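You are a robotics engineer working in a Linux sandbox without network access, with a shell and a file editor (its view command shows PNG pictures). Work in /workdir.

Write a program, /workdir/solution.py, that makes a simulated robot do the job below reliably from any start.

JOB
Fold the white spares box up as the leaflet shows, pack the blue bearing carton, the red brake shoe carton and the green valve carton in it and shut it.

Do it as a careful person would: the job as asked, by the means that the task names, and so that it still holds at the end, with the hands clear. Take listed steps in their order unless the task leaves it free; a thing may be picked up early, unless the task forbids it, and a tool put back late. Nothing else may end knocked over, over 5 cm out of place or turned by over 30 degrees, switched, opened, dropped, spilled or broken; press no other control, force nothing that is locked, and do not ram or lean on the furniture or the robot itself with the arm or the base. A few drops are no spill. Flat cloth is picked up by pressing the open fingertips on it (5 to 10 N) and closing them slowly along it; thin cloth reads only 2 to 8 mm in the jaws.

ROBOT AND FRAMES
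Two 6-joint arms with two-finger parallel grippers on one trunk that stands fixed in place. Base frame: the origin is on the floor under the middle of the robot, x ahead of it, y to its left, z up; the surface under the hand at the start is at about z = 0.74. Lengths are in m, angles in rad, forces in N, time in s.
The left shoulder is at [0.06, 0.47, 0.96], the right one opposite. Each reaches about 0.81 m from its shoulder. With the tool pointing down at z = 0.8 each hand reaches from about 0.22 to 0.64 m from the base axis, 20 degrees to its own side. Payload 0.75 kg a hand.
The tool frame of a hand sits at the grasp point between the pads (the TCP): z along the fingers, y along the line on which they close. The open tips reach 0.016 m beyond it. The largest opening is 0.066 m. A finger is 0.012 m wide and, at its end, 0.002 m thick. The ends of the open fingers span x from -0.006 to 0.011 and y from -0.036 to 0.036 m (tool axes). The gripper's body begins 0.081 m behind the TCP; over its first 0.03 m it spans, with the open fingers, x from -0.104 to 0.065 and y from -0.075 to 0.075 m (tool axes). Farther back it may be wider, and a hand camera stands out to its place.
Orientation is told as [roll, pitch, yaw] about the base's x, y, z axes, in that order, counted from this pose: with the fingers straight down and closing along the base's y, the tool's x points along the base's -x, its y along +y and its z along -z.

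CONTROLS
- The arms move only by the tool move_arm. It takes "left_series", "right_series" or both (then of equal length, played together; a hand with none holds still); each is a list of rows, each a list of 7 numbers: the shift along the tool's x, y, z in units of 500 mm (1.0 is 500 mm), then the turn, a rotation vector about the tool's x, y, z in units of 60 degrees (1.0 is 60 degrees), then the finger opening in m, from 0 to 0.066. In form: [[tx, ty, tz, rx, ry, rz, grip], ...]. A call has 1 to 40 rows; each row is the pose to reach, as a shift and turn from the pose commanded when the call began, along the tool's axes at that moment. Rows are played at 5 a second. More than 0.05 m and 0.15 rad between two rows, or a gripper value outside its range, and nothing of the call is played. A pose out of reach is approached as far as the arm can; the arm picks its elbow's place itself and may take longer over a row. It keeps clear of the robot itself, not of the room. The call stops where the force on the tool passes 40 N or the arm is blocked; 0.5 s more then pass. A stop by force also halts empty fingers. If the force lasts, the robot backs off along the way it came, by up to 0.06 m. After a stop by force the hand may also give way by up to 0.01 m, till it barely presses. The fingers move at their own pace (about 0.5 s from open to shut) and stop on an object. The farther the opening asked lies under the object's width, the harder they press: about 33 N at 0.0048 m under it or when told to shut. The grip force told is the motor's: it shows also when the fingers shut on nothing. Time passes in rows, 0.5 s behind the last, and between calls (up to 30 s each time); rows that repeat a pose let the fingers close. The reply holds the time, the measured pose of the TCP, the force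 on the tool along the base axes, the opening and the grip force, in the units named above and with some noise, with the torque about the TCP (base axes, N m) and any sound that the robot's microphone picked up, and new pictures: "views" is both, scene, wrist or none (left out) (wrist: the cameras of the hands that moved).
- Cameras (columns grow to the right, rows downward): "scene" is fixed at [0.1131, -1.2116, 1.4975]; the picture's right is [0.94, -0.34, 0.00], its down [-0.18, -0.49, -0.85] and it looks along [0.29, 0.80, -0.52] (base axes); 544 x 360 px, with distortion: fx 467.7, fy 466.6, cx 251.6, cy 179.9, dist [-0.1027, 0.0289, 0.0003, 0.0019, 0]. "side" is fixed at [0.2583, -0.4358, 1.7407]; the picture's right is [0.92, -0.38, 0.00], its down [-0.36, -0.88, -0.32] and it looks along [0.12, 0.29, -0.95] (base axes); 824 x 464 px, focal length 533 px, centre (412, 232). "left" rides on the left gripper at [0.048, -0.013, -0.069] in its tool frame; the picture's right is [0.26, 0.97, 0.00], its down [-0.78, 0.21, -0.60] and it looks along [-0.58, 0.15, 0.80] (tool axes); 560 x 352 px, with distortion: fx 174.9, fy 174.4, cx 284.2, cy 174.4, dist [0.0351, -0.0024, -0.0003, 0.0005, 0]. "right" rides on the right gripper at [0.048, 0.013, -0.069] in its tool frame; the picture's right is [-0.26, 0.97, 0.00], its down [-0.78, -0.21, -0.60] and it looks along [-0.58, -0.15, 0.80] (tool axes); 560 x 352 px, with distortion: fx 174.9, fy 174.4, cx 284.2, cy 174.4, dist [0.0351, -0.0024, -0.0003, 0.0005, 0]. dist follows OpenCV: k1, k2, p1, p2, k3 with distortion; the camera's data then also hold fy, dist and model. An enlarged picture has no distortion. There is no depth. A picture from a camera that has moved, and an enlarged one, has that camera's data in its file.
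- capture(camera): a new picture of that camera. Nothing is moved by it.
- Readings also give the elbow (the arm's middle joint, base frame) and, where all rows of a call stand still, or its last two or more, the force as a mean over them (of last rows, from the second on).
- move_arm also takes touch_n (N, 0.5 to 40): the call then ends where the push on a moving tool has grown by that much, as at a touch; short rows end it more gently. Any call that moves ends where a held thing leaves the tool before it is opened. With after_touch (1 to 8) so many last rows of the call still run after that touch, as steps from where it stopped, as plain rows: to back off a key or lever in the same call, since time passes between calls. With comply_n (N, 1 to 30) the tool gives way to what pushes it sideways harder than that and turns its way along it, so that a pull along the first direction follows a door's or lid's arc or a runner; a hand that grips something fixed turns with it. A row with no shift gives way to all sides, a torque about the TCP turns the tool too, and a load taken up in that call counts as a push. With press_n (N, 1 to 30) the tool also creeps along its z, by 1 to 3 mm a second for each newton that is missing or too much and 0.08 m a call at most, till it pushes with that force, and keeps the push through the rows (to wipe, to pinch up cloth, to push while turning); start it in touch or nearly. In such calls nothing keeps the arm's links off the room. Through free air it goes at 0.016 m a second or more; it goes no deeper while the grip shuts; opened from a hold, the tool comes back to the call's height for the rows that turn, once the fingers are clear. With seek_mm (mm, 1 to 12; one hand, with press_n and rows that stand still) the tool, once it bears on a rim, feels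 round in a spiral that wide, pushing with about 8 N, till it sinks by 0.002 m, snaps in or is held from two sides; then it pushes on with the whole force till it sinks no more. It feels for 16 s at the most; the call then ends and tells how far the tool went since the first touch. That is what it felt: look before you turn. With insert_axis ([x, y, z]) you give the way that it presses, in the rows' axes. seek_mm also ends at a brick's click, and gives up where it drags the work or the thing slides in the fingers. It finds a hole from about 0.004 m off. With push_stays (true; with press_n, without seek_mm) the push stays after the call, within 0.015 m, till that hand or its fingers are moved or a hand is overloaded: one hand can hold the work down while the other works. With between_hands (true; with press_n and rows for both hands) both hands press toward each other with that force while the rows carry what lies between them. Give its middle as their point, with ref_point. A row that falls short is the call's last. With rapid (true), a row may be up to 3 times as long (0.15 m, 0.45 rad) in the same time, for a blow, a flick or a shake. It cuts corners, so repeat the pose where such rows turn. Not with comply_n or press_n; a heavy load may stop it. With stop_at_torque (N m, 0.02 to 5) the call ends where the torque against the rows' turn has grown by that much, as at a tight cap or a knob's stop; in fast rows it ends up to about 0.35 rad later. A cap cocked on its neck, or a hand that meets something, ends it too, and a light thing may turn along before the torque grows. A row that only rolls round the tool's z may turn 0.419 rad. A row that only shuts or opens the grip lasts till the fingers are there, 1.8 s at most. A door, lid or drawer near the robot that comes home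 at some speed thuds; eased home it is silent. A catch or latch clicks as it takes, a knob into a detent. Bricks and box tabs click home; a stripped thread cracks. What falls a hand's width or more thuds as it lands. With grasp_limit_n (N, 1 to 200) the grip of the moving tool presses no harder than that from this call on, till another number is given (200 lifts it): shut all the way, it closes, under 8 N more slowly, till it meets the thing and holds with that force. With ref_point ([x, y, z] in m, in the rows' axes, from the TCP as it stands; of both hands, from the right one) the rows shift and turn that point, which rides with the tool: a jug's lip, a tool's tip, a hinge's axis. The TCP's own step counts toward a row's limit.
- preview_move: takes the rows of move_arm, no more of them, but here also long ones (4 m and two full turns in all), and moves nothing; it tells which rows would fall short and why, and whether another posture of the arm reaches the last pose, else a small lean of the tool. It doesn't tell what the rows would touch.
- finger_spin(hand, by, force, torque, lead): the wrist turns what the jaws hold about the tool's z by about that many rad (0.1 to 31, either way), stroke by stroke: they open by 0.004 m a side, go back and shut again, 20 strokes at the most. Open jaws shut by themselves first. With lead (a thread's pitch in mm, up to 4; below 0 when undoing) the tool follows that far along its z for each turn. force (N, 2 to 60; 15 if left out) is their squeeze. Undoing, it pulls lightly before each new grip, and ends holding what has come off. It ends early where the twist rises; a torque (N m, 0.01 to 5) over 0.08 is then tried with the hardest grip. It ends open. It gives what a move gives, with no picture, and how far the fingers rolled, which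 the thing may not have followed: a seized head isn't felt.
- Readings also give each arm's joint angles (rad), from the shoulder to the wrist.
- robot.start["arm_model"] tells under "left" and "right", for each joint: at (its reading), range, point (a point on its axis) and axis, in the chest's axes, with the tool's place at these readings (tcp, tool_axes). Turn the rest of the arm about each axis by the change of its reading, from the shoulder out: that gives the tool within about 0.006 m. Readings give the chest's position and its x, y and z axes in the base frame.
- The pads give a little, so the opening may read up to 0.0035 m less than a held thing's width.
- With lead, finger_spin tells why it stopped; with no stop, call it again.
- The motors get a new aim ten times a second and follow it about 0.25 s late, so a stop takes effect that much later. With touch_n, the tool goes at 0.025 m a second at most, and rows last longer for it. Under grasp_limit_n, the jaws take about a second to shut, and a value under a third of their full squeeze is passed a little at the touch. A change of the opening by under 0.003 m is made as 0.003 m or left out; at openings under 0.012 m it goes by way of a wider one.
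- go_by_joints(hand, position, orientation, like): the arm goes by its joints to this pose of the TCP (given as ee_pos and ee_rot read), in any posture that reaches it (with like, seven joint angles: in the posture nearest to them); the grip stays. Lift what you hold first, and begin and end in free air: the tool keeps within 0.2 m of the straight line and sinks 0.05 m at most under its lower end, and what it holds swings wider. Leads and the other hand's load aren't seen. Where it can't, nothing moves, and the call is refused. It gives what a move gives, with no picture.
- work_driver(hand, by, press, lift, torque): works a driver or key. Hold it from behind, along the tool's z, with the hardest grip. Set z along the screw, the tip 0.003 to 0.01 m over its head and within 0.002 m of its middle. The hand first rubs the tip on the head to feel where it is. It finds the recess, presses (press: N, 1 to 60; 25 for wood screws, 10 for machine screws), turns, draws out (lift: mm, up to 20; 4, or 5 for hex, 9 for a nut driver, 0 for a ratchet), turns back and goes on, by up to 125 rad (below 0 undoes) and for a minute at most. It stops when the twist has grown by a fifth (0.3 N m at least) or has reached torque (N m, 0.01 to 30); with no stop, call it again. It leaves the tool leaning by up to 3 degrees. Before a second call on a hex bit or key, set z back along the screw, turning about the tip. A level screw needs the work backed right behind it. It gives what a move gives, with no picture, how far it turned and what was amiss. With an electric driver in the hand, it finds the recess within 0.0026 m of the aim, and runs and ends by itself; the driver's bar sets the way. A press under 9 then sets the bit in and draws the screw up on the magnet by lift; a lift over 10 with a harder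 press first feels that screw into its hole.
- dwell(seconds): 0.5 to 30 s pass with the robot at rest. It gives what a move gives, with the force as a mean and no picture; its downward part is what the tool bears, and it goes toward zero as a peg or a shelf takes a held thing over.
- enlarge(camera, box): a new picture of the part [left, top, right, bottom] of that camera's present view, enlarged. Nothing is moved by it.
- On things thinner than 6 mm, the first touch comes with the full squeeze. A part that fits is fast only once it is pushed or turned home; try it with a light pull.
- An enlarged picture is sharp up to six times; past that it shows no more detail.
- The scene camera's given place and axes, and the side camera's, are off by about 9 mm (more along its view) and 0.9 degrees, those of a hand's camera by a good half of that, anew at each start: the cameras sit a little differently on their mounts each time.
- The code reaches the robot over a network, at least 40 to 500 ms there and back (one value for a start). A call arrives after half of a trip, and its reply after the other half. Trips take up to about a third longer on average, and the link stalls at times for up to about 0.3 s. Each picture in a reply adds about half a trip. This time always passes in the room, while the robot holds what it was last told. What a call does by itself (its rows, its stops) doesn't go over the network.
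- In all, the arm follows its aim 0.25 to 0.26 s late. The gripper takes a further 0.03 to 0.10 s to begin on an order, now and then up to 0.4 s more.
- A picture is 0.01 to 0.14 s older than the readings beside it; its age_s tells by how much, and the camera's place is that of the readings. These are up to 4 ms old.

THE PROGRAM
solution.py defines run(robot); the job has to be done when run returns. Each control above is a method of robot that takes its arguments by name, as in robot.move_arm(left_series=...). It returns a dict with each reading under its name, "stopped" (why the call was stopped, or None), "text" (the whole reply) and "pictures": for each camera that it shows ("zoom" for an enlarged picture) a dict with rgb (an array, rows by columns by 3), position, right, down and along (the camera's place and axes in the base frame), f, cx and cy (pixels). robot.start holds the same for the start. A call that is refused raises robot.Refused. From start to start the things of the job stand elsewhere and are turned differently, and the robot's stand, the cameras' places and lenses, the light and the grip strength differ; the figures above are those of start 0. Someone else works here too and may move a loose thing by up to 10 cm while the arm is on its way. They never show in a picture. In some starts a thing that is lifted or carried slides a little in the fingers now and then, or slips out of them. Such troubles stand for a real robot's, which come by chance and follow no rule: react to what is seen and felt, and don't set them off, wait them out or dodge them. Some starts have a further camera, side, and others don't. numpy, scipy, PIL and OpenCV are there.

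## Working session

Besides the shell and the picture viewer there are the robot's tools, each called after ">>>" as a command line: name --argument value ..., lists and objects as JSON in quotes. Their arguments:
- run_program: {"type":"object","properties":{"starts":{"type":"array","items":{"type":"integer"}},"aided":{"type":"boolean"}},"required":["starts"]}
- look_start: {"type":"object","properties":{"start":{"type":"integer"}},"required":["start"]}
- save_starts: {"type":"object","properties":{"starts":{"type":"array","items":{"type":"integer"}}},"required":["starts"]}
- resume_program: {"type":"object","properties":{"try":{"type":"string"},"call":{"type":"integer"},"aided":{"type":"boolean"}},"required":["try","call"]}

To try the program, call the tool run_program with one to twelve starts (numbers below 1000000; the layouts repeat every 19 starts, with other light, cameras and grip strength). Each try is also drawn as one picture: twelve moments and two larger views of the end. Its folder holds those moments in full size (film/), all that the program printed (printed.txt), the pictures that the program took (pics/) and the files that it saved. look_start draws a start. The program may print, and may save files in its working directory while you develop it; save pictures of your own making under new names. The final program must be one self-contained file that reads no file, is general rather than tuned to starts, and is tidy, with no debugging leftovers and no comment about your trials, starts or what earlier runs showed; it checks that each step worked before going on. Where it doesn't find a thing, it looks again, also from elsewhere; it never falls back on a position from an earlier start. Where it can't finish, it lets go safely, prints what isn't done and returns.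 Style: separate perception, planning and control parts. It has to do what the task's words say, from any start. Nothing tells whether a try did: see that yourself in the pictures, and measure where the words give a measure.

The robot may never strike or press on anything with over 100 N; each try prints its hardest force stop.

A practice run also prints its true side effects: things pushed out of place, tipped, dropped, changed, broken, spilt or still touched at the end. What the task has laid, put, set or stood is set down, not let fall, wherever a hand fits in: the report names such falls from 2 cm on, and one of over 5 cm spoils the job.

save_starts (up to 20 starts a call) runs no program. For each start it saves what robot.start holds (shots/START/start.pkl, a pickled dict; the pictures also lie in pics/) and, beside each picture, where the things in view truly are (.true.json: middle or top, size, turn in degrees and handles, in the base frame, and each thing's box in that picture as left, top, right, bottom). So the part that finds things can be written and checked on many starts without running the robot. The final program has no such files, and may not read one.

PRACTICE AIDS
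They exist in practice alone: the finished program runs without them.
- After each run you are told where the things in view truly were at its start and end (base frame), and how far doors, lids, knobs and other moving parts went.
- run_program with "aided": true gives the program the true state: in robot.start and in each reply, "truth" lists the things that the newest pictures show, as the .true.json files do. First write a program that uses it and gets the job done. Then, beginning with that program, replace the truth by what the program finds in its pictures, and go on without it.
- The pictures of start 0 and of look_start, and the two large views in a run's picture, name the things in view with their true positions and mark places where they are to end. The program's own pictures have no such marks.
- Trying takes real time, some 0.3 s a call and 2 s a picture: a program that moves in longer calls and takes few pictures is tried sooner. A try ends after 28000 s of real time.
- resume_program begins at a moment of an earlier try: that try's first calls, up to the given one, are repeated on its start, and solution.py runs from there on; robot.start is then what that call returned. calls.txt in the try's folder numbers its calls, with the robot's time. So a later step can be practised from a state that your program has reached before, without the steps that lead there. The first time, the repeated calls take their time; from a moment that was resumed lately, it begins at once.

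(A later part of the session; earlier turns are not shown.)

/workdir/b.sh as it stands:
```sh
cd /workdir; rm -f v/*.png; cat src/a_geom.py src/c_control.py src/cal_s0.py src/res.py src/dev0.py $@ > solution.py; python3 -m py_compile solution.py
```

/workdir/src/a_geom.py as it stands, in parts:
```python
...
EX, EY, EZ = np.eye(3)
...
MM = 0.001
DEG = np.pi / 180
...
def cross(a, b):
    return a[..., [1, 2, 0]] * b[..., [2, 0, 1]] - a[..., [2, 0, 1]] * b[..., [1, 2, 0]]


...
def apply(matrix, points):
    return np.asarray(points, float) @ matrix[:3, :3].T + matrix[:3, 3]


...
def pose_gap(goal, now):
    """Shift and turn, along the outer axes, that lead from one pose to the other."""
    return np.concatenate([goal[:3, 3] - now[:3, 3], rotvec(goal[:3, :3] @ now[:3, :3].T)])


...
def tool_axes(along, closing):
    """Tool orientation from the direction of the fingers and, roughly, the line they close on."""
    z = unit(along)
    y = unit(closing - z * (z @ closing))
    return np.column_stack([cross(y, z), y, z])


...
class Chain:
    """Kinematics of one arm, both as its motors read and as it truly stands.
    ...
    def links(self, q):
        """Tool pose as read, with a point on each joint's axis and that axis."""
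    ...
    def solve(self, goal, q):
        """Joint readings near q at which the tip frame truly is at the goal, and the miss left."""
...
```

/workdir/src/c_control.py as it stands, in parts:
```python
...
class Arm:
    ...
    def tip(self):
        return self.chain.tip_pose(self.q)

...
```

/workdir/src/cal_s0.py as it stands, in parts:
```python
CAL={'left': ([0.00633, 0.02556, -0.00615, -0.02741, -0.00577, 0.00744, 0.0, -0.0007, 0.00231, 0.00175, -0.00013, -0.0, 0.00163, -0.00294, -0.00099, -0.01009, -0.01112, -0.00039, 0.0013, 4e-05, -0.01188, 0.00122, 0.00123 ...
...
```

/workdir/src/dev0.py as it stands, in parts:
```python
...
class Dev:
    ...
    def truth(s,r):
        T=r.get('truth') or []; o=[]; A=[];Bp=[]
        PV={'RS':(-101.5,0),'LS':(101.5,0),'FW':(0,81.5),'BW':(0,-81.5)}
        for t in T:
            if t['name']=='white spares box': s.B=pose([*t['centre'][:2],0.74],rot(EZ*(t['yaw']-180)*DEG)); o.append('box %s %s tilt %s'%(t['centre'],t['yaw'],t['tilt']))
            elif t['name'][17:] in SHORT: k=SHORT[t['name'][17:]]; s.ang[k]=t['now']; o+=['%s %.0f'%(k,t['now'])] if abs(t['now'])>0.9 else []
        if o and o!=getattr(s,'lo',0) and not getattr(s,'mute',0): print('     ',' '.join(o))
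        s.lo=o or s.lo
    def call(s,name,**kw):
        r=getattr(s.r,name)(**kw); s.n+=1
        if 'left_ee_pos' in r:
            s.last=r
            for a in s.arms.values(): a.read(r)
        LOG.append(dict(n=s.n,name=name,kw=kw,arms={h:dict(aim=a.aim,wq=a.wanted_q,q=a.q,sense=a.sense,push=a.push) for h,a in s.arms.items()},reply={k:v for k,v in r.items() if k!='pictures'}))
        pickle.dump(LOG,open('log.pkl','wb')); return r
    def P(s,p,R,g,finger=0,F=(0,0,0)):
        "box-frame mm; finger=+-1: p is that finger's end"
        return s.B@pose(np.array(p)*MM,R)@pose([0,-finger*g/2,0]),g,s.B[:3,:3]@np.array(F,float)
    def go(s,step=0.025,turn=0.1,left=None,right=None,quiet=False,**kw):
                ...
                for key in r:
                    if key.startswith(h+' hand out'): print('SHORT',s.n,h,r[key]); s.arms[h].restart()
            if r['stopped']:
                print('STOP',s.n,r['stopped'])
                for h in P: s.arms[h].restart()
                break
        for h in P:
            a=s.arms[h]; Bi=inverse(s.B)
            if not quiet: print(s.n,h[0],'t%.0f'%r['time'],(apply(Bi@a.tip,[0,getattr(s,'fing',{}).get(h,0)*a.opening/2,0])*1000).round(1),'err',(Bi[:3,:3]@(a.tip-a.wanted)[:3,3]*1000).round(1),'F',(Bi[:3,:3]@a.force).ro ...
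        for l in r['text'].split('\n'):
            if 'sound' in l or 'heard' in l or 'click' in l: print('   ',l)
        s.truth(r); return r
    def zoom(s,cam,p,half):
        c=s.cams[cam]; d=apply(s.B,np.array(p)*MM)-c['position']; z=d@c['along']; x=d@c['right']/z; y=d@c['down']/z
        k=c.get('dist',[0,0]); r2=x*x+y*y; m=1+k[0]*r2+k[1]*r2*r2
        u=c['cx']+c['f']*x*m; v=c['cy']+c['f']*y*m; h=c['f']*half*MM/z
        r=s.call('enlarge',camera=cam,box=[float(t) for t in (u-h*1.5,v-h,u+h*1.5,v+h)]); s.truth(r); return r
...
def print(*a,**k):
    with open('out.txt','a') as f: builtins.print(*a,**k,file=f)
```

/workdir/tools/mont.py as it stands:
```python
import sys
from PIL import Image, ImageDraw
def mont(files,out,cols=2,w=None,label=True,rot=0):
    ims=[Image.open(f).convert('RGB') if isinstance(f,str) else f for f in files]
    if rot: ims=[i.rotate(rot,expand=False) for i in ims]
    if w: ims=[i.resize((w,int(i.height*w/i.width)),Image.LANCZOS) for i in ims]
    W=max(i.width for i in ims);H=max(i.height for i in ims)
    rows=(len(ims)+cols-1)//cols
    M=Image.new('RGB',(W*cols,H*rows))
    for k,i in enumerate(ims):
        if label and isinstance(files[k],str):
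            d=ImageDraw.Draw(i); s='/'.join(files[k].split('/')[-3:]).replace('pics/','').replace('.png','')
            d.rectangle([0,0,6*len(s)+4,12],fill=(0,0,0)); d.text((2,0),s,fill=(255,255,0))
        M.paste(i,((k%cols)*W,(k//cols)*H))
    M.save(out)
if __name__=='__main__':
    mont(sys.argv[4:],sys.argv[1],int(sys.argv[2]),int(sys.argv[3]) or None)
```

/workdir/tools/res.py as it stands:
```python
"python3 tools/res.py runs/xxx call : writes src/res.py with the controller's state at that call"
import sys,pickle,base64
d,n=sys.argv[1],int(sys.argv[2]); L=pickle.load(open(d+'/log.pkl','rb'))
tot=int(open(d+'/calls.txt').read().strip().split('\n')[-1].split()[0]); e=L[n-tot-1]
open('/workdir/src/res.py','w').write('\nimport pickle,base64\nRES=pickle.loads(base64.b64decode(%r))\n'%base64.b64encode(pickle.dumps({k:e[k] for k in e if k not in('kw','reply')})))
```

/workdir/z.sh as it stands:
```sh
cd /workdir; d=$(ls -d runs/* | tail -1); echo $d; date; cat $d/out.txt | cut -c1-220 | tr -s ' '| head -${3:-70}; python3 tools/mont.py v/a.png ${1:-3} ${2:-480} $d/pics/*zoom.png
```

>>> run_program --starts '[0]' --aided true

```text
start 0: the program ran to its end; ended at 130 s after 39 calls; force stops 0; side effects: spares is still touched; picture: runs/020_start0/film.png
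truly, at the start (base frame, m): white spares box middle [0.474, -0.168, 0.741], turned 163.0 degrees; blue bearing carton middle [0.361, 0.139, 0.749], turned 21.0 degrees; white spares box inside top [0.473, -0.17, 0.743], turned 163.0 degrees; red brake shoe carton middle [0.565, 0.133, 0.749], turned 143.0 degrees; green valve carton middle [0.342, 0.055, 0.749], turned 156.0 degrees; grey hip guide middle [0.385, 0.272, 0.781], turned -90.0 degrees; white spares box right back ear middle [0.32, -0.233, 0.741], turned to 0.0 degrees (shut 90.0, open 0.0); white spares box right side middle [0.352, -0.13, 0.741], turned to 0.0 degrees (shut 90.0, open 0.0); white spares box back wall middle [0.442, -0.272, 0.741], turned to -0.0 degrees (shut 90.0, open 0.0); white spares box right lid wing middle [0.298, -0.338, 0.741], turned to 0.0 degrees (shut 90.0, open 0.0); white spares box right front ear middle [0.383, -0.028, 0.741], turned to -0.0 degrees (shut 90.0, open 0.0); white spares box lid middle [0.412, -0.37, 0.741], turned to 0.0 degrees (shut 90.0, open 0.0); green foam cell middle [0.36, 0.345, 0.768], turned -88.0 degrees; white spares box front wall middle [0.506, -0.065, 0.741], turned to -0.0 degrees (shut 90.0, open 0.0); grey hip guide middle [0.53, 0.272, 0.781], turned -90.0 degrees; yellow foam cell middle [0.443, 0.345, 0.762], turned -88.0 degrees
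truly, at the end (base frame, m): white spares box middle [0.433, -0.178, 0.741], turned 163.0 degrees; blue bearing carton middle [0.361, 0.139, 0.749], turned 21.0 degrees; white spares box inside top [0.433, -0.179, 0.743], turned 163.0 degrees; red brake shoe carton middle [0.565, 0.133, 0.749], turned 143.0 degrees; green valve carton middle [0.342, 0.055, 0.749], turned 156.0 degrees; white spares box front wall middle [0.464, -0.074, 0.742], turned to 0.1 degrees (shut 90.0, open 0.0); white spares box right side middle [0.311, -0.141, 0.746], turned to 9.8 degrees (shut 90.0, open 0.0); white spares box wall top middle [0.473, -0.045, 0.742], turned to -0.0 degrees (shut 90.0, open 0.0); white spares box right back ear middle [0.28, -0.244, 0.746], turned to 0.1 degrees (shut 90.0, open 0.0); white spares box inner wall middle [0.481, -0.017, 0.742], turned to -0.0 degrees (shut 90.0, open 0.0); white spares box right front ear middle [0.342, -0.038, 0.746], turned to -0.0 degrees (shut 90.0, open 0.0); white spares box left side middle [0.556, -0.215, 0.742], turned to 0.1 degrees (shut 90.0, open 0.0); white spares box left front ear middle [0.587, -0.112, 0.742], turned to 0.0 degrees (shut 90.0, open 0.0); white spares box back wall middle [0.402, -0.281, 0.741], turned to 0.0 degrees (shut 90.0, open 0.0); white spares box right lid wing middle [0.259, -0.349, 0.742], turned to 0.0 degrees (shut 90.0, open 0.0); white spares box left back ear middle [0.525, -0.318, 0.742], turned to 0.1 degrees (shut 90.0, open 0.0)
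truly, parts that move: white spares box right back ear turns from 90 (shut) to 0 (open) degrees: 0 at the start, 0 to 0.1 on the way, 0.1 at the end; white spares box right side turns from 90 (shut) to 0 (open) degrees: 0 at the start, 0 to 30.5 on the way, 9.8 at the end; white spares box back wall turns from 90 (shut) to 0 (open) degrees: -0 at the start, -0 to 0.1 on the way, 0 at the end; white spares box right lid wing turns from 90 (shut) to 0 (open) degrees: 0 at the start, 0 to 0 on the way, 0 at the end; white spares box right front ear turns from 90 (shut) to 0 (open) degrees: -0 at the start, -0 to -0 on the way, -0 at the end; white spares box lid turns from 90 (shut) to 0 (open) degrees: 0 at the start, -0.1 to 0 on the way, -0 at the end; white spares box front wall turns from 90 (shut) to 0 (open) degrees: -0 at the start, -0 to 0.1 on the way, 0.1 at the end; white spares box left side turns from 90 (shut) to 0 (open) degrees: 0 at the start, 0 to 0.1 on the way, 0.1 at the end
```

```bash
cd /workdir && sh z.sh 3 520 70
```

```text
runs/020_start0
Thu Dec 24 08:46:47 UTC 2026
 box [0.474, -0.168, 0.741] 163.0 tilt 0
1 r t4 [ -1.8 -49.3 15.8] err [-1.8 0.7 0.7] F [1. 1. 3.] g 0.0661
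2 r t8 [ -2.8 -50.4 0.1] err [-2.8 -0.5 -2.6] F [ 3. 4. 17.] g 0.0658
3 r t11 [ 2.6 -55. 0.9] err [ 2.6 -5. -1.8] F [9. 7. 4.] g 0.0661
 grip 0.0 g 66.1 RS 0.2 box [0.428, -0.178, 0.741] 164.0 tilt 0
 grip 9.4 g 60.2 RS 0.5 box [0.427, -0.178, 0.741] 164.0 tilt 0
 grip 9.6 g 59.4 RS 17.4 box [0.427, -0.178, 0.741] 164.0 tilt 0
 grip 8.1 g 57.4 RS 30.5 box [0.427, -0.178, 0.741] 164.0 tilt 0
free grip 0.0 g 66.1 RS 9.7 box [0.433, -0.178, 0.741] 163.0 tilt 0
11 r t32 [-160.8 -11.4 20.2] err [-0.8 -0.9 0.3] F [ 4. 7. -7.] g 0.0661
12 l t38 [-0.5 44.3 14.5] err [-0.5 -0.7 -0.5] F [-13. 8. 6.] g 0.04
13 l t41 [-0.6 42.4 5.2] err [-0.6 -2.6 0.2] F [ 6. -4. 16.] g 0.04
14 r t44 [-152.5 -7.3 4.9] err [-1.8 3.1 3.1] F [-6. -6. 7.] g 0.0658
 grip 0.1 g 65.8 RS 9.7 box [0.433, -0.178, 0.741] 163.0 tilt 0
15 r t45 [-151.7 -7.7 8.9] err [-5.6 2.9 0.9] F [-3. 1. -6.] g 0.0661
 grip 0.1 g 66.1 RS 14.1 box [0.433, -0.178, 0.741] 163.0 tilt 0
16 r t46 [-150.5 -8. 14.9] err [-6.2 2.6 -0.7] F [-2. 2. -7.] g 0.0661
 grip 0.1 g 66.1 RS 19.7 box [0.433, -0.178, 0.741] 163.0 tilt 0
17 r t48 [-149.4 -8.6 22.1] err [-8.2 2.1 -0.7] F [-3. 3. -8.] g 0.0661
 grip 0.1 g 66.1 RS 23.1 box [0.433, -0.178, 0.741] 163.0 tilt 0
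18 r t49 [-146.4 -7.8 28.1] err [-9.5 3.4 -1.3] F [ 0. 4. -6.] g 0.0661
 grip 0.2 g 66.1 RS 13.6 box [0.433, -0.178, 0.741] 163.0 tilt 0
19 r t50 [-131.6 -8.4 35.9] err [-0.1 1.7 1. ] F [-0. 1. -7.] g 0.0661
 grip 0.1 g 66.1 RS 9.8 box [0.433, -0.178, 0.741] 163.0 tilt 0
20 r t52 [-125.2 -8.9 40.4] err [0. 1.2 0.8] F [-1. 1. -7.] g 0.0661
 grip 0.0 g 66.1 RS 9.8 box [0.433, -0.178, 0.741] 163.0 tilt 0
21 r t53 [-113.9 -8.7 46.2] err [0.6 1.5 1.8] F [-2. 2. -6.] g 0.0661
 grip 0.0 g 66.1 RS 9.8 box [0.433, -0.178, 0.741] 163.0 tilt 0
22 r t54 [-102.1 -8.2 48. ] err [0.8 1.7 1.6] F [-5. -5. 3.] g 0.0661
bent grip 0.0 g 66.1 RS 9.8 box [0.433, -0.178, 0.741] 163.0 tilt 0
free grip 0.1 g 66.1 RS 9.8 box [0.433, -0.178, 0.741] 163.0 tilt 0
25 r t58 [-103.4 -8.8 48.2] err [-0.5 1.2 2. ] F [-5. -6. 3.] g 0.0661
bent grip 0.0 g 66.1 RS 9.8 box [0.433, -0.178, 0.741] 163.0 tilt 0
free grip 0.0 g 66.1 RS 9.8 box [0.433, -0.178, 0.741] 163.0 tilt 0
29 r t89 [-82. -8.9 41.8] err [-1.8 1.2 0.9] F [-5. -5. 4.] g 0.0661
bent grip 0.2 g 66.1 RS 9.8 box [0.433, -0.178, 0.741] 163.0 tilt 0
free grip 0.0 g 66.1 RS 9.8 box [0.433, -0.178, 0.741] 163.0 tilt 0
31 r t94 [-63.7 -7.1 27.3] err [-0.5 2.9 2.1] F [-5. -4. 4.] g 0.0661
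bent grip 0.0 g 66.1 RS 9.8 box [0.433, -0.178, 0.741] 163.0 tilt 0
free grip 0.2 g 66.1 RS 9.8 box [0.433, -0.178, 0.741] 163.0 tilt 0
33 r t99 [-57.6 -6.7 12.7] err [-0.1 3.3 2.2] F [-5. -5. 4.] g 0.0661
bent grip 0.1 g 66.1 RS 9.8 box [0.433, -0.178, 0.741] 163.0 tilt 0
free grip 0.1 g 66.1 RS 9.8 box [0.433, -0.178, 0.741] 163.0 tilt 0
36 r t106 [-56. -7.2 4.4] err [0.4 3.1 5.6] F [-7. -8. 12.] g 0.0658
bent grip 0.0 g 65.8 RS 9.8 box [0.433, -0.178, 0.741] 163.0 tilt 0
free grip 0.2 g 66.1 RS 9.8 box [0.433, -0.178, 0.741] 163.0 tilt 0
 grip 0.1 g 66.1 RS 9.8 box [0.433, -0.178, 0.741] 163.0 tilt 0
```

View /workdir/v/a.png

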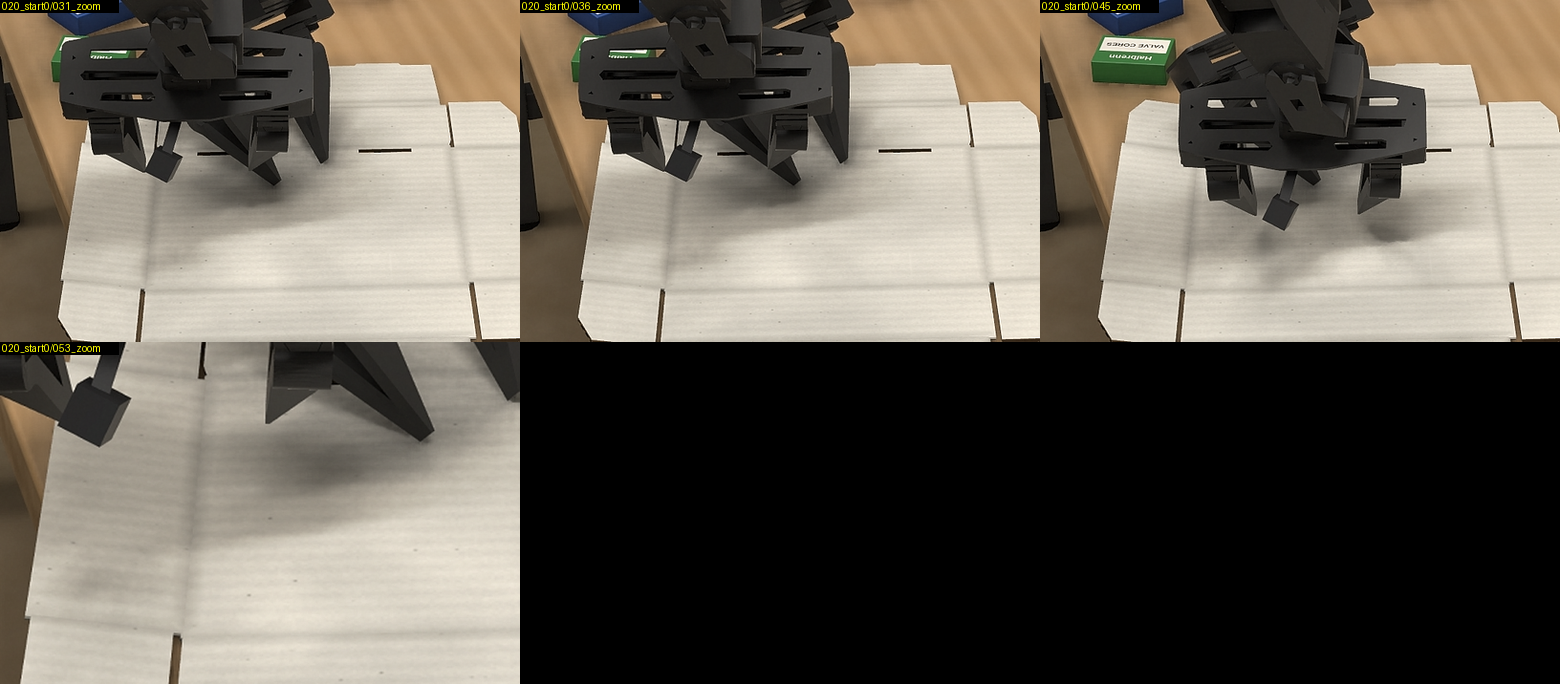

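```bash
cd /workdir && python3 tools/res.py runs/020_start0 13 && cat >> src/dev0.py <<'EOF'
def felt(a):
    "force that the tip exerts, from the joints' deflection"
    c=a.chain; q=a.q.copy()
    for _ in range(4):
        T,pts,ax=c.links(q); J=np.vstack([cross(ax,T[:3,3]-pts).T,ax.T]); q=q+np.linalg.solve(J.T@J+1e-6*np.eye(6),J.T@pose_gap(a.aim,T))
    load=c.load(a.q); fr=a.FRICTION+a.LOAD_FRICTION*abs(load); T,pts,ax=c.links(a.q)
    A=cross(ax,apply(T,Chain.TIP)-pts)/(a.STIFFNESS*fr)[:,None]
    return np.linalg.lstsq(A,(q-a.q-a.SAG*load)/fr-a.sense,rcond=None)[0]
EOF
sed -i "s/'g',a.opening)/'f',(Bi[:3,:3]@felt(a)).round(1),'g',a.opening)/" src/dev0.py
cat > exp/e9.py <<'EOF'
def run(robot):
    b=Dev(robot,CAL); P=b.P
    u=-EX; Y=-10; b.mute=1; G=0.066
    def tilt(m=''):
        a=b.ang['RS']*DEG; f=b.B[:3,:3].T@felt(b.arms['right']); print(m,'   RS %.1f Ft %.1f Fr %.1f'%(b.ang['RS'],f@[np.sin(a),0,np.cos(a)],f@[np.cos(a),0,-np.sin(a)]),b.lo[0])
    R=tool_axes([0,0.5,-0.866],u); b.fing={'right':1}
    def A(a,k=0.2,Fr=None):
        c,s=np.cos(a*DEG),np.sin(a*DEG); r=u*c+EZ*s; t=-u*s+EZ*c
        p=np.array([-101.5,Y,1.35])-1.35*t+(52*r-7*EZ if a<90 else 45*r)
        Fr=np.interp(a,[40,90],[7,0]) if Fr is None else Fr
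        return P(p,R,G if a<100 else 0.04,1,t*k*min(a-9.7,8.8+0.4*a)-r*Fr)
    b.go(right=[P([-158,Y,3],R,G,1),A(9,0,0),A(9)],step=0.005); tilt()
    for a in (20,30,45,60,75):
        b.go(right=[A(a)],step=0.005); tilt()
    for am in (90,90,120,150,170,185):
        b.go(right=[A(x) for x in [*range(75,am,15),am]],step=0.012);tilt('bent')
        if am==90 and b.ang.get('x'): b.truth(b.call('dwell',seconds=25)); tilt()
        b.ang['x']=1
        if am in (120,185): b.zoom('scene',[-70,Y,30],70)
        b.go(right=[A(x,0,0) for x in [*range(am-15,40,-15),40]],step=0.012,quiet=True);tilt('free')
    b.go(right=[P([-165,Y,40],R,G,1)])
    b.truth(b.call('dwell',seconds=20));tilt()
    b.zoom('scene',[-100,Y,20],60)
EOF
sh b.sh exp/e9.py && python3 tools/mock.py runs/020_start0 13
```

```text
mock ok 61.49999999999999
```

>>> resume_program --try "020_start0" --call 13 --aided true

```text
start 0: the program ran to its end; ended at 150 s after 24 calls; force stops 2, the hardest at 40 N; side effects: none; picture: runs/021_start0/film.png
truly, at the start (base frame, m): white spares box middle [0.474, -0.168, 0.741], turned 163.0 degrees; blue bearing carton middle [0.361, 0.139, 0.749], turned 21.0 degrees; white spares box inside top [0.473, -0.17, 0.743], turned 163.0 degrees; red brake shoe carton middle [0.565, 0.133, 0.749], turned 143.0 degrees; green valve carton middle [0.342, 0.055, 0.749], turned 156.0 degrees; grey hip guide middle [0.385, 0.272, 0.781], turned -90.0 degrees; white spares box right back ear middle [0.32, -0.233, 0.741], turned to 0.0 degrees (shut 90.0, open 0.0); white spares box right side middle [0.352, -0.13, 0.741], turned to 0.0 degrees (shut 90.0, open 0.0); white spares box back wall middle [0.442, -0.272, 0.741], turned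 to -0.0 degrees (shut 90.0, open 0.0); white spares box right lid wing middle [0.298, -0.338, 0.741], turned to 0.0 degrees (shut 90.0, open 0.0); white spares box right front ear middle [0.383, -0.028, 0.741], turned to -0.0 degrees (shut 90.0, open 0.0); white spares box lid middle [0.412, -0.37, 0.741], turned to 0.0 degrees (shut 90.0, open 0.0); green foam cell middle [0.36, 0.345, 0.768], turned -88.0 degrees; white spares box front wall middle [0.506, -0.065, 0.741], turned to -0.0 degrees (shut 90.0, open 0.0); grey hip guide middle [0.53, 0.272, 0.781], turned -90.0 degrees; yellow foam cell middle [0.443, 0.345, 0.762], turned -88.0 degrees
truly, at the end (base frame, m): white spares box middle [0.543, -0.124, 0.742], turned -159.0 degrees; blue bearing carton middle [0.361, 0.139, 0.749], turned 21.0 degrees; white spares box inside top [0.544, -0.126, 0.743], turned -159.0 degrees; red brake shoe carton middle [0.565, 0.133, 0.749], turned 143.0 degrees; green valve carton middle [0.342, 0.055, 0.749], turned 156.0 degrees; white spares box right side middle [0.447, -0.161, 0.768], turned to 87.3 degrees (shut 90.0, open 0.0); white spares box front wall middle [0.504, -0.023, 0.742], turned to 0.0 degrees (shut 90.0, open 0.0); white spares box wall top middle [0.493, 0.005, 0.742], turned to -0.0 degrees (shut 90.0, open 0.0); white spares box right back ear middle [0.476, -0.263, 0.768], turned to -20.6 degrees (shut 90.0, open 0.0); white spares box right front ear middle [0.399, -0.067, 0.767], turned to -22.2 degrees (shut 90.0, open 0.0); white spares box inner wall middle [0.483, 0.032, 0.742], turned to -0.0 degrees (shut 90.0, open 0.0); white spares box back wall middle [0.582, -0.225, 0.742], turned to -0.0 degrees (shut 90.0, open 0.0); white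 spares box left side middle [0.663, -0.078, 0.742], turned to 0.4 degrees (shut 90.0, open 0.0); white spares box left front ear middle [0.624, 0.022, 0.742], turned to 0.2 degrees (shut 90.0, open 0.0); white spares box right lid wing middle [0.511, -0.367, 0.742], turned to 0.0 degrees (shut 90.0, open 0.0); white spares box left back ear middle [0.701, -0.178, 0.742], turned to 0.2 degrees (shut 90.0, open 0.0)
truly, parts that move: white spares box right back ear turns from 90 (shut) to 0 (open) degrees: 0 at the start, -45.7 to 0.1 on the way, -20.6 at the end; white spares box right side turns from 90 (shut) to 0 (open) degrees: 0 at the start, 0 to 151.7 on the way, 87.3 at the end; white spares box back wall turns from 90 (shut) to 0 (open) degrees: -0 at the start, -0 to 0.1 on the way, -0 at the end; white spares box right lid wing turns from 90 (shut) to 0 (open) degrees: 0 at the start, 0 to 0 on the way, 0 at the end; white spares box right front ear turns from 90 (shut) to 0 (open) degrees: -0 at the start, -44.5 to -0 on the way, -22.2 at the end; white spares box lid turns from 90 (shut) to 0 (open) degrees: 0 at the start, -0.1 to 0 on the way, -0 at the end; white spares box front wall turns from 90 (shut) to 0 (open) degrees: -0 at the start, -0 to 0.2 on the way, 0 at the end; white spares box left side turns from 90 (shut) to 0 (open) degrees: 0 at the start, 0 to 0.4 on the way, 0.4 at the end
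```

```bash
cd /workdir && sh z.sh 3 400 70
```

```text
runs/021_start0
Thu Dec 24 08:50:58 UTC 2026
 box [0.433, -0.178, 0.741] 163.0 tilt 0 RS 10
1 r t44 [-151.2 -7.6 3.7] err [1.9 2.8 3. ] F [-13. -4. 8.] f [ 15.5 19.7 -14.5] g 0.0661
 RS 8.7 Ft -12.0 Fr 17.5 box [0.434, -0.178, 0.741] 163.0 tilt 0
2 r t46 [-143.9 -11.3 11.5] err [ 7. -1.7 1.1] F [-7. 0. -5.] f [17. 24.2 -7.4] g 0.0661
 RS 16.6 Ft -2.0 Fr 19.2 box [0.44, -0.179, 0.741] 165.0 tilt 0
3 r t48 [-136.2 -12.5 19.3] err [11. -3.3 0.8] F [-8. 1. -6.] f [ 7.1 2.1 11.9] g 0.0661
 RS 24.8 Ft 13.8 Fr 1.5 box [0.452, -0.181, 0.741] 167.0 tilt 0
4 r t50 [-126.5 -14. 29.1] err [12.8 -5. -0.5] F [-9. -0. -7.] f [ 6.8 2.4 10.7] g 0.0661
 RS 34.2 Ft 12.8 Fr -0.3 box [0.469, -0.181, 0.741] 171.0 tilt 0
5 r t52 [-112.4 -11.5 42.4] err [16.3 -3. 4.7] F [-12. -2. 4.] f [ 1.5 -3.9 6.6] g 0.0661
 RS 67.4 Ft 3.8 Fr -5.5 box [0.479, -0.18, 0.741] 173.0 tilt 0
6 r t54 [-106.3 -10.4 46. ] err [10. -1.2 2.7] F [-16. -5. 4.] f [ 1.4 -5.6 4.6] g 0.0661
 RS 82.2 Ft 1.8 Fr -4.3 box [0.482, -0.177, 0.741] 175.0 tilt 0
7 r t55 [-89.4 -15. 47.1] err [13.5 -5.8 1.6] F [-15. -4. 3.] f [ 5.1 -0.5 2.8] g 0.0661
bent RS 92.6 Ft 4.9 Fr -3.0 box [0.491, -0.173, 0.741] -180.0 tilt 0
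free RS 48.8 Ft -1.4 Fr 1.6 box [0.492, -0.173, 0.741] -180.0 tilt 0
9 r t61 [-91. -15.9 45.6] err [11.9 -6.7 0. ] F [-15. -4. 2.] f [ 4.1 -1.3 5. ] g 0.0661
bent RS 93.8 Ft 3.7 Fr -5.2 box [0.499, -0.169, 0.741] -175.0 tilt 0
 RS 95.6 Ft 2.4 Fr -7.5 box [0.501, -0.168, 0.741] -174.0 tilt 0
free RS 58.3 Ft -1.6 Fr 3.2 box [0.501, -0.168, 0.741] -174.0 tilt 0
12 r t94 [-67.9 -15.8 42.9] err [12.8 -6.7 2.4] F [-17. -2. 8.] f [ 4.1 -1.2 -7.9] g 0.0412
bent RS 114.2 Ft 6.7 Fr 5.6 box [0.512, -0.157, 0.741] -166.0 tilt 0
free RS 74.4 Ft 0.6 Fr 0.4 box [0.512, -0.157, 0.741] -166.0 tilt 0
15 r t104 [-57.2 -13.3 29. ] err [ 6.9 -4.1 4.2] F [-19. -3. 22.] f [ 4.5 0.1 -14.5] g 0.0417
bent RS 142.8 Ft 14.3 Fr 5.2 box [0.517, -0.149, 0.741] -162.0 tilt 0
free RS 78.1 Ft -1.7 Fr 7.4 box [0.517, -0.149, 0.741] -161.0 tilt 0
STOP 17 stopped in row 21 (right hand): the force on the tool passed its limit at 40 N (the readings are from after the stop); the commanded pose is now the measured one
17 r t114 [-60.3 -14.5 29.5] err [0. 0. 0.] F [ 1. -1. 4.] f [ 0. 0. -0.6] g 0.0406
bent RS 143.0 Ft 0.5 Fr 0.3 box [0.52, -0.144, 0.741] -159.0 tilt 0
free RS 81.4 Ft -2.8 Fr 1.8 box [0.523, -0.142, 0.742] -159.0 tilt 0
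STOP 19 stopped in row 25 (right hand): the force on the tool passed its limit at 40 N (the readings are from after the stop); the commanded pose is now the measured one
19 r t123 [-50.2 -20.1 22.5] err [0. 0. 0.] F [ 3. -1. 4.] f [-0.2 -0.1 -0.6] g 0.0406
bent RS 151.7 Ft 0.5 Fr 0.5 box [0.535, -0.134, 0.741] -159.0 tilt 0
free RS 87.3 Ft -2.0 Fr -4.0 box [0.543, -0.124, 0.742] -159.0 tilt 0
22 r t128 [-165.6 -10.1 37.7] err [-0.6 0.1 -2.1] F [11. 1. -5.] f [-1.7 -0.7 2.3] g 0.0661
 RS 87.3 Ft -2.2 Fr -1.9 box [0.543, -0.124, 0.742] -159.0 tilt 0
```

View /workdir/v/a.png

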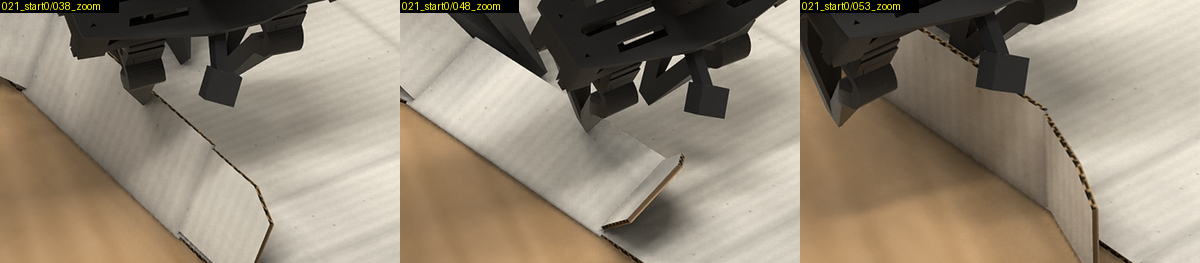

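```bash
cd /workdir && python3 tools/res.py runs/020_start0 10 && cat > exp/e10.py <<'EOF'
def run(robot):
    b=Dev(robot,CAL); P=b.P
    u=-EX; Y=-10; b.mute=1; G=0.066
    def S(p,t,g,F=0,gc=None):
        t*=DEG; c=u*np.cos(t)+EZ*np.sin(t); R=tool_axes(-EZ*np.cos(t)+u*np.sin(t),c)
        T,_,f=P(np.array(p)+c*g*500,R,g,0,[0,0,-F]); return T,(g if gc is None else gc),f
    def W(a,g,r=15,off=0):
        T,_,f=S([-101.5-r*np.cos(a*DEG),Y,1.35+r*np.sin(a*DEG)],a-90,off*2); return T,g,f
    def tilt(m=''):
        a=b.arms['right']; print(b.n,m,'t %.1f  tilt %.1f grip %.1f g %.1f RS %.1f'%(b.last['time'],np.degrees(np.arcsin(a.tip[2,1])),b.last['right_grasp_force'],a.opening*1000,b.ang['RS']),b.lo[0])
    go=lambda w,**k: b.go(right=w,quiet=True,**k)
    F=15; p=[-94,Y,2.7]
    go([S([-94,Y,15],-2.3,G),S(p,-2.3,G),S(p,-2.3,G,F)],step=0.004)
    go([S(p,-2.3,0.057,F,0.045)]*5+[S(p,42,0.053,F,0.045)],grasp_limit_n=12,turn=0.08); tilt()
    go([S(p,20,0.056,0,0.045),S([-94,Y,10],20,0.056,0,G)]); tilt('free')
    a0=b.ang['RS']; e=52*np.sin((60-a0)*DEG)*MM
    go([W(60,0.03,22,e-0.012),W(60,0.03,18,e-0.012)],grasp_limit_n=200);tilt()
    b.zoom('scene',[-115,Y,20],40)
    go([W(60,0.02,16,0.013),W(60,0.012,15,0.008),W(60,0.005,15,0.003),W(60,0),W(60,0)]);tilt()
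    b.zoom('scene',[-115,Y,20],40)
    for a,hold in ((65,0),(65,10),(65,30),(65,60),(100,0),(100,10),(100,30),(130,0),(130,10),(130,30),(130,60)):
        go([W(x,0) for x in np.linspace(max(60,b.ang['RS']+5),a,6)]);tilt('bent')
        for k in range(0,hold,30): b.truth(b.call('dwell',seconds=min(30,hold)))
        if hold: tilt('held')
        if a==130 and not hold: b.zoom('scene',[-90,Y,20],40)
        a1=max(60,a*0.65)
        go([W(x,0) for x in np.linspace(a,a1,4)]+[W(a1,0.05,30,0.008 if a<100 else 0)]*3);tilt('free')
        go([W(a1,0.03,15,0.005),W(a1,0.012),W(a1,0),W(a1,0)])
EOF
sh b.sh exp/e10.py && python3 tools/mock.py runs/020_start0 10
```

```text
mock ok 104.8
```

>>> resume_program --try "020_start0" --call 10 --aided true

```text
start 0: the program crashed; ended at 245 s after 34 calls; force stops 0; side effects: spares right side is still touched; picture: runs/022_start0/film.png
truly, at the start (base frame, m): white spares box middle [0.474, -0.168, 0.741], turned 163.0 degrees; blue bearing carton middle [0.361, 0.139, 0.749], turned 21.0 degrees; white spares box inside top [0.473, -0.17, 0.743], turned 163.0 degrees; red brake shoe carton middle [0.565, 0.133, 0.749], turned 143.0 degrees; green valve carton middle [0.342, 0.055, 0.749], turned 156.0 degrees; grey hip guide middle [0.385, 0.272, 0.781], turned -90.0 degrees; white spares box right back ear middle [0.32, -0.233, 0.741], turned to 0.0 degrees (shut 90.0, open 0.0); white spares box right side middle [0.352, -0.13, 0.741], turned to 0.0 degrees (shut 90.0, open 0.0); white spares box back wall middle [0.442, -0.272, 0.741], turned to -0.0 degrees (shut 90.0, open 0.0); white spares box right lid wing middle [0.298, -0.338, 0.741], turned to 0.0 degrees (shut 90.0, open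 0.0); white spares box right front ear middle [0.383, -0.028, 0.741], turned to -0.0 degrees (shut 90.0, open 0.0); white spares box lid middle [0.412, -0.37, 0.741], turned to 0.0 degrees (shut 90.0, open 0.0); green foam cell middle [0.36, 0.345, 0.768], turned -88.0 degrees; white spares box front wall middle [0.506, -0.065, 0.741], turned to -0.0 degrees (shut 90.0, open 0.0); grey hip guide middle [0.53, 0.272, 0.781], turned -90.0 degrees; yellow foam cell middle [0.443, 0.345, 0.762], turned -88.0 degrees
truly, at the end (base frame, m): white spares box middle [0.618, -0.162, 0.742], turned 151.0 degrees; blue bearing carton middle [0.361, 0.139, 0.749], turned 21.0 degrees; white spares box inside top [0.617, -0.164, 0.743], turned 151.0 degrees; red brake shoe carton middle [0.565, 0.133, 0.749], turned 143.0 degrees; green valve carton middle [0.342, 0.055, 0.749], turned 156.0 degrees; white spares box right side middle [0.52, -0.107, 0.766], turned to 64.8 degrees (shut 90.0, open 0.0); white spares box right back ear middle [0.467, -0.201, 0.766], turned to 0.1 degrees (shut 90.0, open 0.0); white spares box right front ear middle [0.573, -0.013, 0.765], turned to -0.0 degrees (shut 90.0, open 0.0); white spares box back wall middle [0.565, -0.257, 0.742], turned to -0.0 degrees (shut 90.0, open 0.0); white spares box front wall middle [0.671, -0.068, 0.742], turned to 0.1 degrees (shut 90.0, open 0.0); white spares box wall top middle [0.686, -0.042, 0.742], turned to -0.0 degrees (shut 90.0, open 0.0); white spares box right lid wing middle [0.41, -0.292, 0.742], turned to 0.1 degrees (shut 90.0, open 0.0); white spares box inner wall middle [0.7, -0.016, 0.742], turned to -0.0 degrees (shut 90.0, open 0.0); white spares box lid middle [0.514, -0.346,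 0.742], turned to 0.0 degrees (shut 90.0, open 0.0); white spares box left side middle [0.73, -0.225, 0.742], turned to 0.0 degrees (shut 90.0, open 0.0); white spares box left back ear middle [0.677, -0.319, 0.742], turned to 0.2 degrees (shut 90.0, open 0.0)
truly, parts that move: white spares box right back ear turns from 90 (shut) to 0 (open) degrees: 0 at the start, 0 to 0.1 on the way, 0.1 at the end; white spares box right side turns from 90 (shut) to 0 (open) degrees: 0 at the start, 0 to 100.1 on the way, 64.8 at the end; white spares box back wall turns from 90 (shut) to 0 (open) degrees: -0 at the start, -0 to 0.1 on the way, -0 at the end; white spares box right lid wing turns from 90 (shut) to 0 (open) degrees: 0 at the start, 0 to 0.1 on the way, 0.1 at the end; white spares box right front ear turns from 90 (shut) to 0 (open) degrees: -0 at the start, -0 to -0 on the way, -0 at the end; white spares box lid turns from 90 (shut) to 0 (open) degrees: 0 at the start, -0.1 to 0 on the way, 0 at the end; white spares box front wall turns from 90 (shut) to 0 (open) degrees: -0 at the start, -0 to 0.2 on the way, 0.1 at the end; white spares box left side turns from 90 (shut) to 0 (open) degrees: 0 at the start, 0 to 0.2 on the way, 0 at the end
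Traceback (most recent call last):
  File "solution.py", line 328, in run
    go([W(x,0) for x in np.linspace(max(60,b.ang['RS']+5),a,6)]);tilt('bent')
    ~~^^^^^^^^^^^^^^^^^^^^^^^^^^^^^^^^^^^^^^^^^^^^^^^^^^^^^^^^^^
  File "solution.py", line 317, in <lambda>
    go=lambda w,**k: b.go(right=w,quiet=True,**k)
                     ~~~~^^^^^^^^^^^^^^^^^^^^^^^^
  File "solution.py", line 264, in go
    if m>0.002: raise Trouble('reach %s %s %s'%(h,m,q.round(2)))
                ^^^^^^^^^^^^^^^^^^^^^^^^^^^^^^^^^^^^^^^^^^^^^^^^
<run_path>.Trouble: reach right 0.02883118777907201 [ 0.53  1.22  0.39  0.31  1.59 -0.57]
```

```bash
cd /workdir && sh z.sh 3 400 70
```

```text
runs/022_start0
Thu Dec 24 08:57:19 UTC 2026
 box [0.433, -0.178, 0.741] 163.0 tilt 0 RS 10
2 t 38.0 tilt 41.8 grip 7.0 g 51.8 RS 59.0 box [0.434, -0.177, 0.741] 163.0 tilt 0
STOP 3 stopped in row 10 (right hand): the held thing left the tool; the commanded pose is now the measured one
3 free t 41.0 tilt 22.4 grip 1.9 g 45.4 RS 36.6 box [0.439, -0.178, 0.741] 163.0 tilt 0
4 t 44.3 tilt -30.1 grip 0.1 g 30.2 RS 26.3 box [0.448, -0.182, 0.741] 162.0 tilt 0
6 t 46.8 tilt -30.4 grip 23.7 g 5.6 RS 41.6 box [0.467, -0.185, 0.741] 161.0 tilt 0
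8 bent t 49.7 tilt -25.6 grip 20.2 g 4.8 RS 49.0 box [0.484, -0.185, 0.741] 160.0 tilt 0
9 free t 52.0 tilt -29.6 grip 0.0 g 50.4 RS 27.2 box [0.499, -0.185, 0.741] 160.0 tilt 0
11 bent t 56.7 tilt -25.5 grip 33.6 g 4.2 RS 49.6 box [0.546, -0.186, 0.741] 157.0 tilt 0
12 held t 67.6 tilt -25.5 grip 33.1 g 3.9 RS 52.1 box [0.547, -0.186, 0.741] 157.0 tilt 0
13 free t 69.9 tilt -29.7 grip 0.0 g 49.8 RS 27.1 box [0.563, -0.182, 0.741] 156.0 tilt 0
15 bent t 74.2 tilt -25.5 grip 32.9 g 2.2 RS 60.7 box [0.589, -0.18, 0.741] 156.0 tilt 0
16 held t 105.1 tilt -25.3 grip 32.8 g 2.0 RS 63.2 box [0.589, -0.18, 0.741] 156.0 tilt 0
17 free t 107.4 tilt -29.5 grip 0.1 g 50.1 RS 35.1 box [0.598, -0.177, 0.741] 156.0 tilt 0
19 bent t 111.5 tilt -25.4 grip 33.5 g 2.0 RS 62.7 box [0.607, -0.176, 0.741] 155.0 tilt 0
21 held t 173.3 tilt -25.1 grip 33.1 g 2.0 RS 63.1 box [0.608, -0.175, 0.741] 155.0 tilt 0
22 free t 175.7 tilt -29.4 grip 0.0 g 50.1 RS 35.2 box [0.611, -0.176, 0.741] 155.0 tilt 0
24 bent t 180.8 tilt 9.7 grip 33.2 g 2.0 RS 98.3 box [0.617, -0.178, 0.741] 155.0 tilt 0
25 free t 184.4 tilt -24.0 grip 0.1 g 49.8 RS 49.9 box [0.618, -0.178, 0.741] 155.0 tilt 0
27 bent t 189.2 tilt 10.1 grip 33.3 g 1.7 RS 99.5 box [0.621, -0.172, 0.741] 153.0 tilt 0
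28 held t 200.2 tilt 10.2 grip 33.3 g 1.7 RS 99.8 box [0.621, -0.172, 0.741] 153.0 tilt 0
29 free t 203.8 tilt -24.1 grip 0.1 g 50.4 RS 58.1 box [0.62, -0.169, 0.741] 152.0 tilt 0
31 bent t 208.9 tilt 10.4 grip 32.8 g 1.7 RS 99.6 box [0.619, -0.165, 0.742] 151.0 tilt 0
32 held t 239.9 tilt 10.7 grip 32.4 g 1.7 RS 100.1 box [0.619, -0.165, 0.741] 151.0 tilt 0
33 free t 243.4 tilt -24.2 grip 0.0 g 50.1 RS 58.4 box [0.618, -0.162, 0.741] 151.0 tilt 0
```

View /workdir/v/a.png

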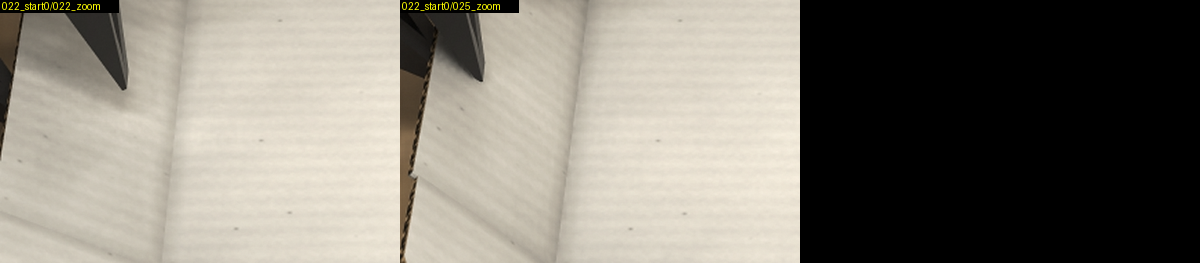

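```bash
cd /workdir && python3 - <<'EOF'
import json,glob,numpy as np
for s in range(19):
    T={}
    for f in glob.glob(f'shots/{s}/pics/*.true.json'):
        for t in json.load(open(f))['things']: T[(t['name'],round(t.get('centre',[0])[0],2))]=t
    o=[]
    for (n,_),t in T.items():
        if n=='white spares box': b=t
        if n.endswith('carton'):
            a=np.radians(t['yaw']); h=abs(np.sin(a))*t['size'][0]/2+abs(np.cos(a))*t['size'][1]/2
            o.append('%s %.2f %.3f(%.3f) %4d'%(n[0],*t['centre'][:2],t['centre'][1]-h,t['yaw']))
    g=[t['centre'][1] for (n,_),t in T.items() if 'hip' in n]
    print(s,b['centre'][:2],(b['yaw'])%360-180,' | '.join(sorted(o)),'guides',g[:1])
EOF
```

```text
0 [0.474, -0.168] -17.0 b 0.36 0.139(0.107)   21 | g 0.34 0.055(0.026)  156 | r 0.56 0.133(0.092)  143 guides [0.272]
1 [0.399, -0.121] -7.0 b 0.57 0.213(0.176) -126 | g 0.42 0.196(0.173) -174 | r 0.56 0.107(0.063) -120 guides [0.322]
2 [0.447, -0.09] 2.0 b 0.38 0.256(0.219)  119 | g 0.49 0.228(0.195)  -70 | r 0.66 0.271(0.228)  -70 guides [0.372]
3 [0.408, -0.093] -19.0 b 0.33 0.227(0.193)  151 | g 0.42 0.230(0.200)   26 | r 0.62 0.261(0.232)  -11 guides []
4 [0.382, -0.072] 12.0 b 0.30 0.164(0.128)   71 | g 0.65 0.217(0.183)   50 | r 0.45 0.236(0.192)  125 guides [0.372]
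5 [0.43, -0.124] 11.0 b 0.44 0.123(0.086)   57 | g 0.55 0.141(0.110)   77 | r 0.47 0.232(0.188) -118 guides [0.322]
6 [0.465, -0.078] 13.0 b 0.47 0.309(0.278)   87 | g 0.64 0.150(0.119)  103 | r 0.42 0.232(0.203)  -10 guides [0.422]
7 [0.401, -0.135] 21.0 b 0.59 0.085(0.048) -136 | g 0.48 0.133(0.100)   67 | r 0.37 0.160(0.117)   50 guides [0.272]
8 [0.379, -0.065] -4.0 b 0.34 0.287(0.253) -153 | g 0.65 0.198(0.164)  -63 | r 0.61 0.103(0.065)  151 guides [0.372]
9 [0.42, -0.123] -12.0 b 0.58 0.089(0.060)   13 | g 0.59 0.209(0.176) -141 | r 0.44 0.210(0.175)   23 guides [0.372]
10 [0.429, -0.116] -18.0 b 0.37 0.150(0.121)   15 | g 0.52 0.217(0.187)   27 | r 0.39 0.242(0.210)  164 guides [0.372]
11 [0.388, -0.193] 12.0 b 0.48 0.068(0.037) -160 | g 0.49 0.155(0.129)   14 | r 0.32 0.146(0.106)  -36 guides [0.272]
12 [0.399, -0.092] 10.0 b 0.57 0.081(0.046)  -76 | g 0.51 0.160(0.131)   95 | r 0.37 0.180(0.136)  -60 guides []
13 [0.404, -0.007] -23.0 b 0.30 0.227(0.202) -175 | g 0.57 0.260(0.227)  -44 | r 0.32 0.300(0.268)   16 guides [0.422]
14 [0.412, -0.08] 2.0 b 0.39 0.205(0.170) -106 | g 0.64 0.104(0.073)   80 | r 0.49 0.198(0.155)   65 guides [0.272]
15 [0.451, -0.132] -6.0 b 0.44 0.270(0.238)   96 | g 0.58 0.256(0.222)  -63 | r 0.47 0.134(0.090)  119 guides [0.422]
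16 [0.401, -0.106] -11.0 b 0.62 0.297(0.262) -146 | g 0.44 0.338(0.306) -147 | r 0.41 0.164(0.120)  -63 guides [0.422]
17 [0.455, -0.188] 2.0 b 0.50 0.142(0.113) -167 | g 0.28 0.011(-0.023)  119 | r 0.39 0.109(0.066) -108 guides []
18 [0.452, -0.117] 5.0 b 0.41 0.300(0.266) -103 | g 0.60 0.219(0.185)  132 | r 0.43 0.146(0.107)  -33 guides [0.372]
```

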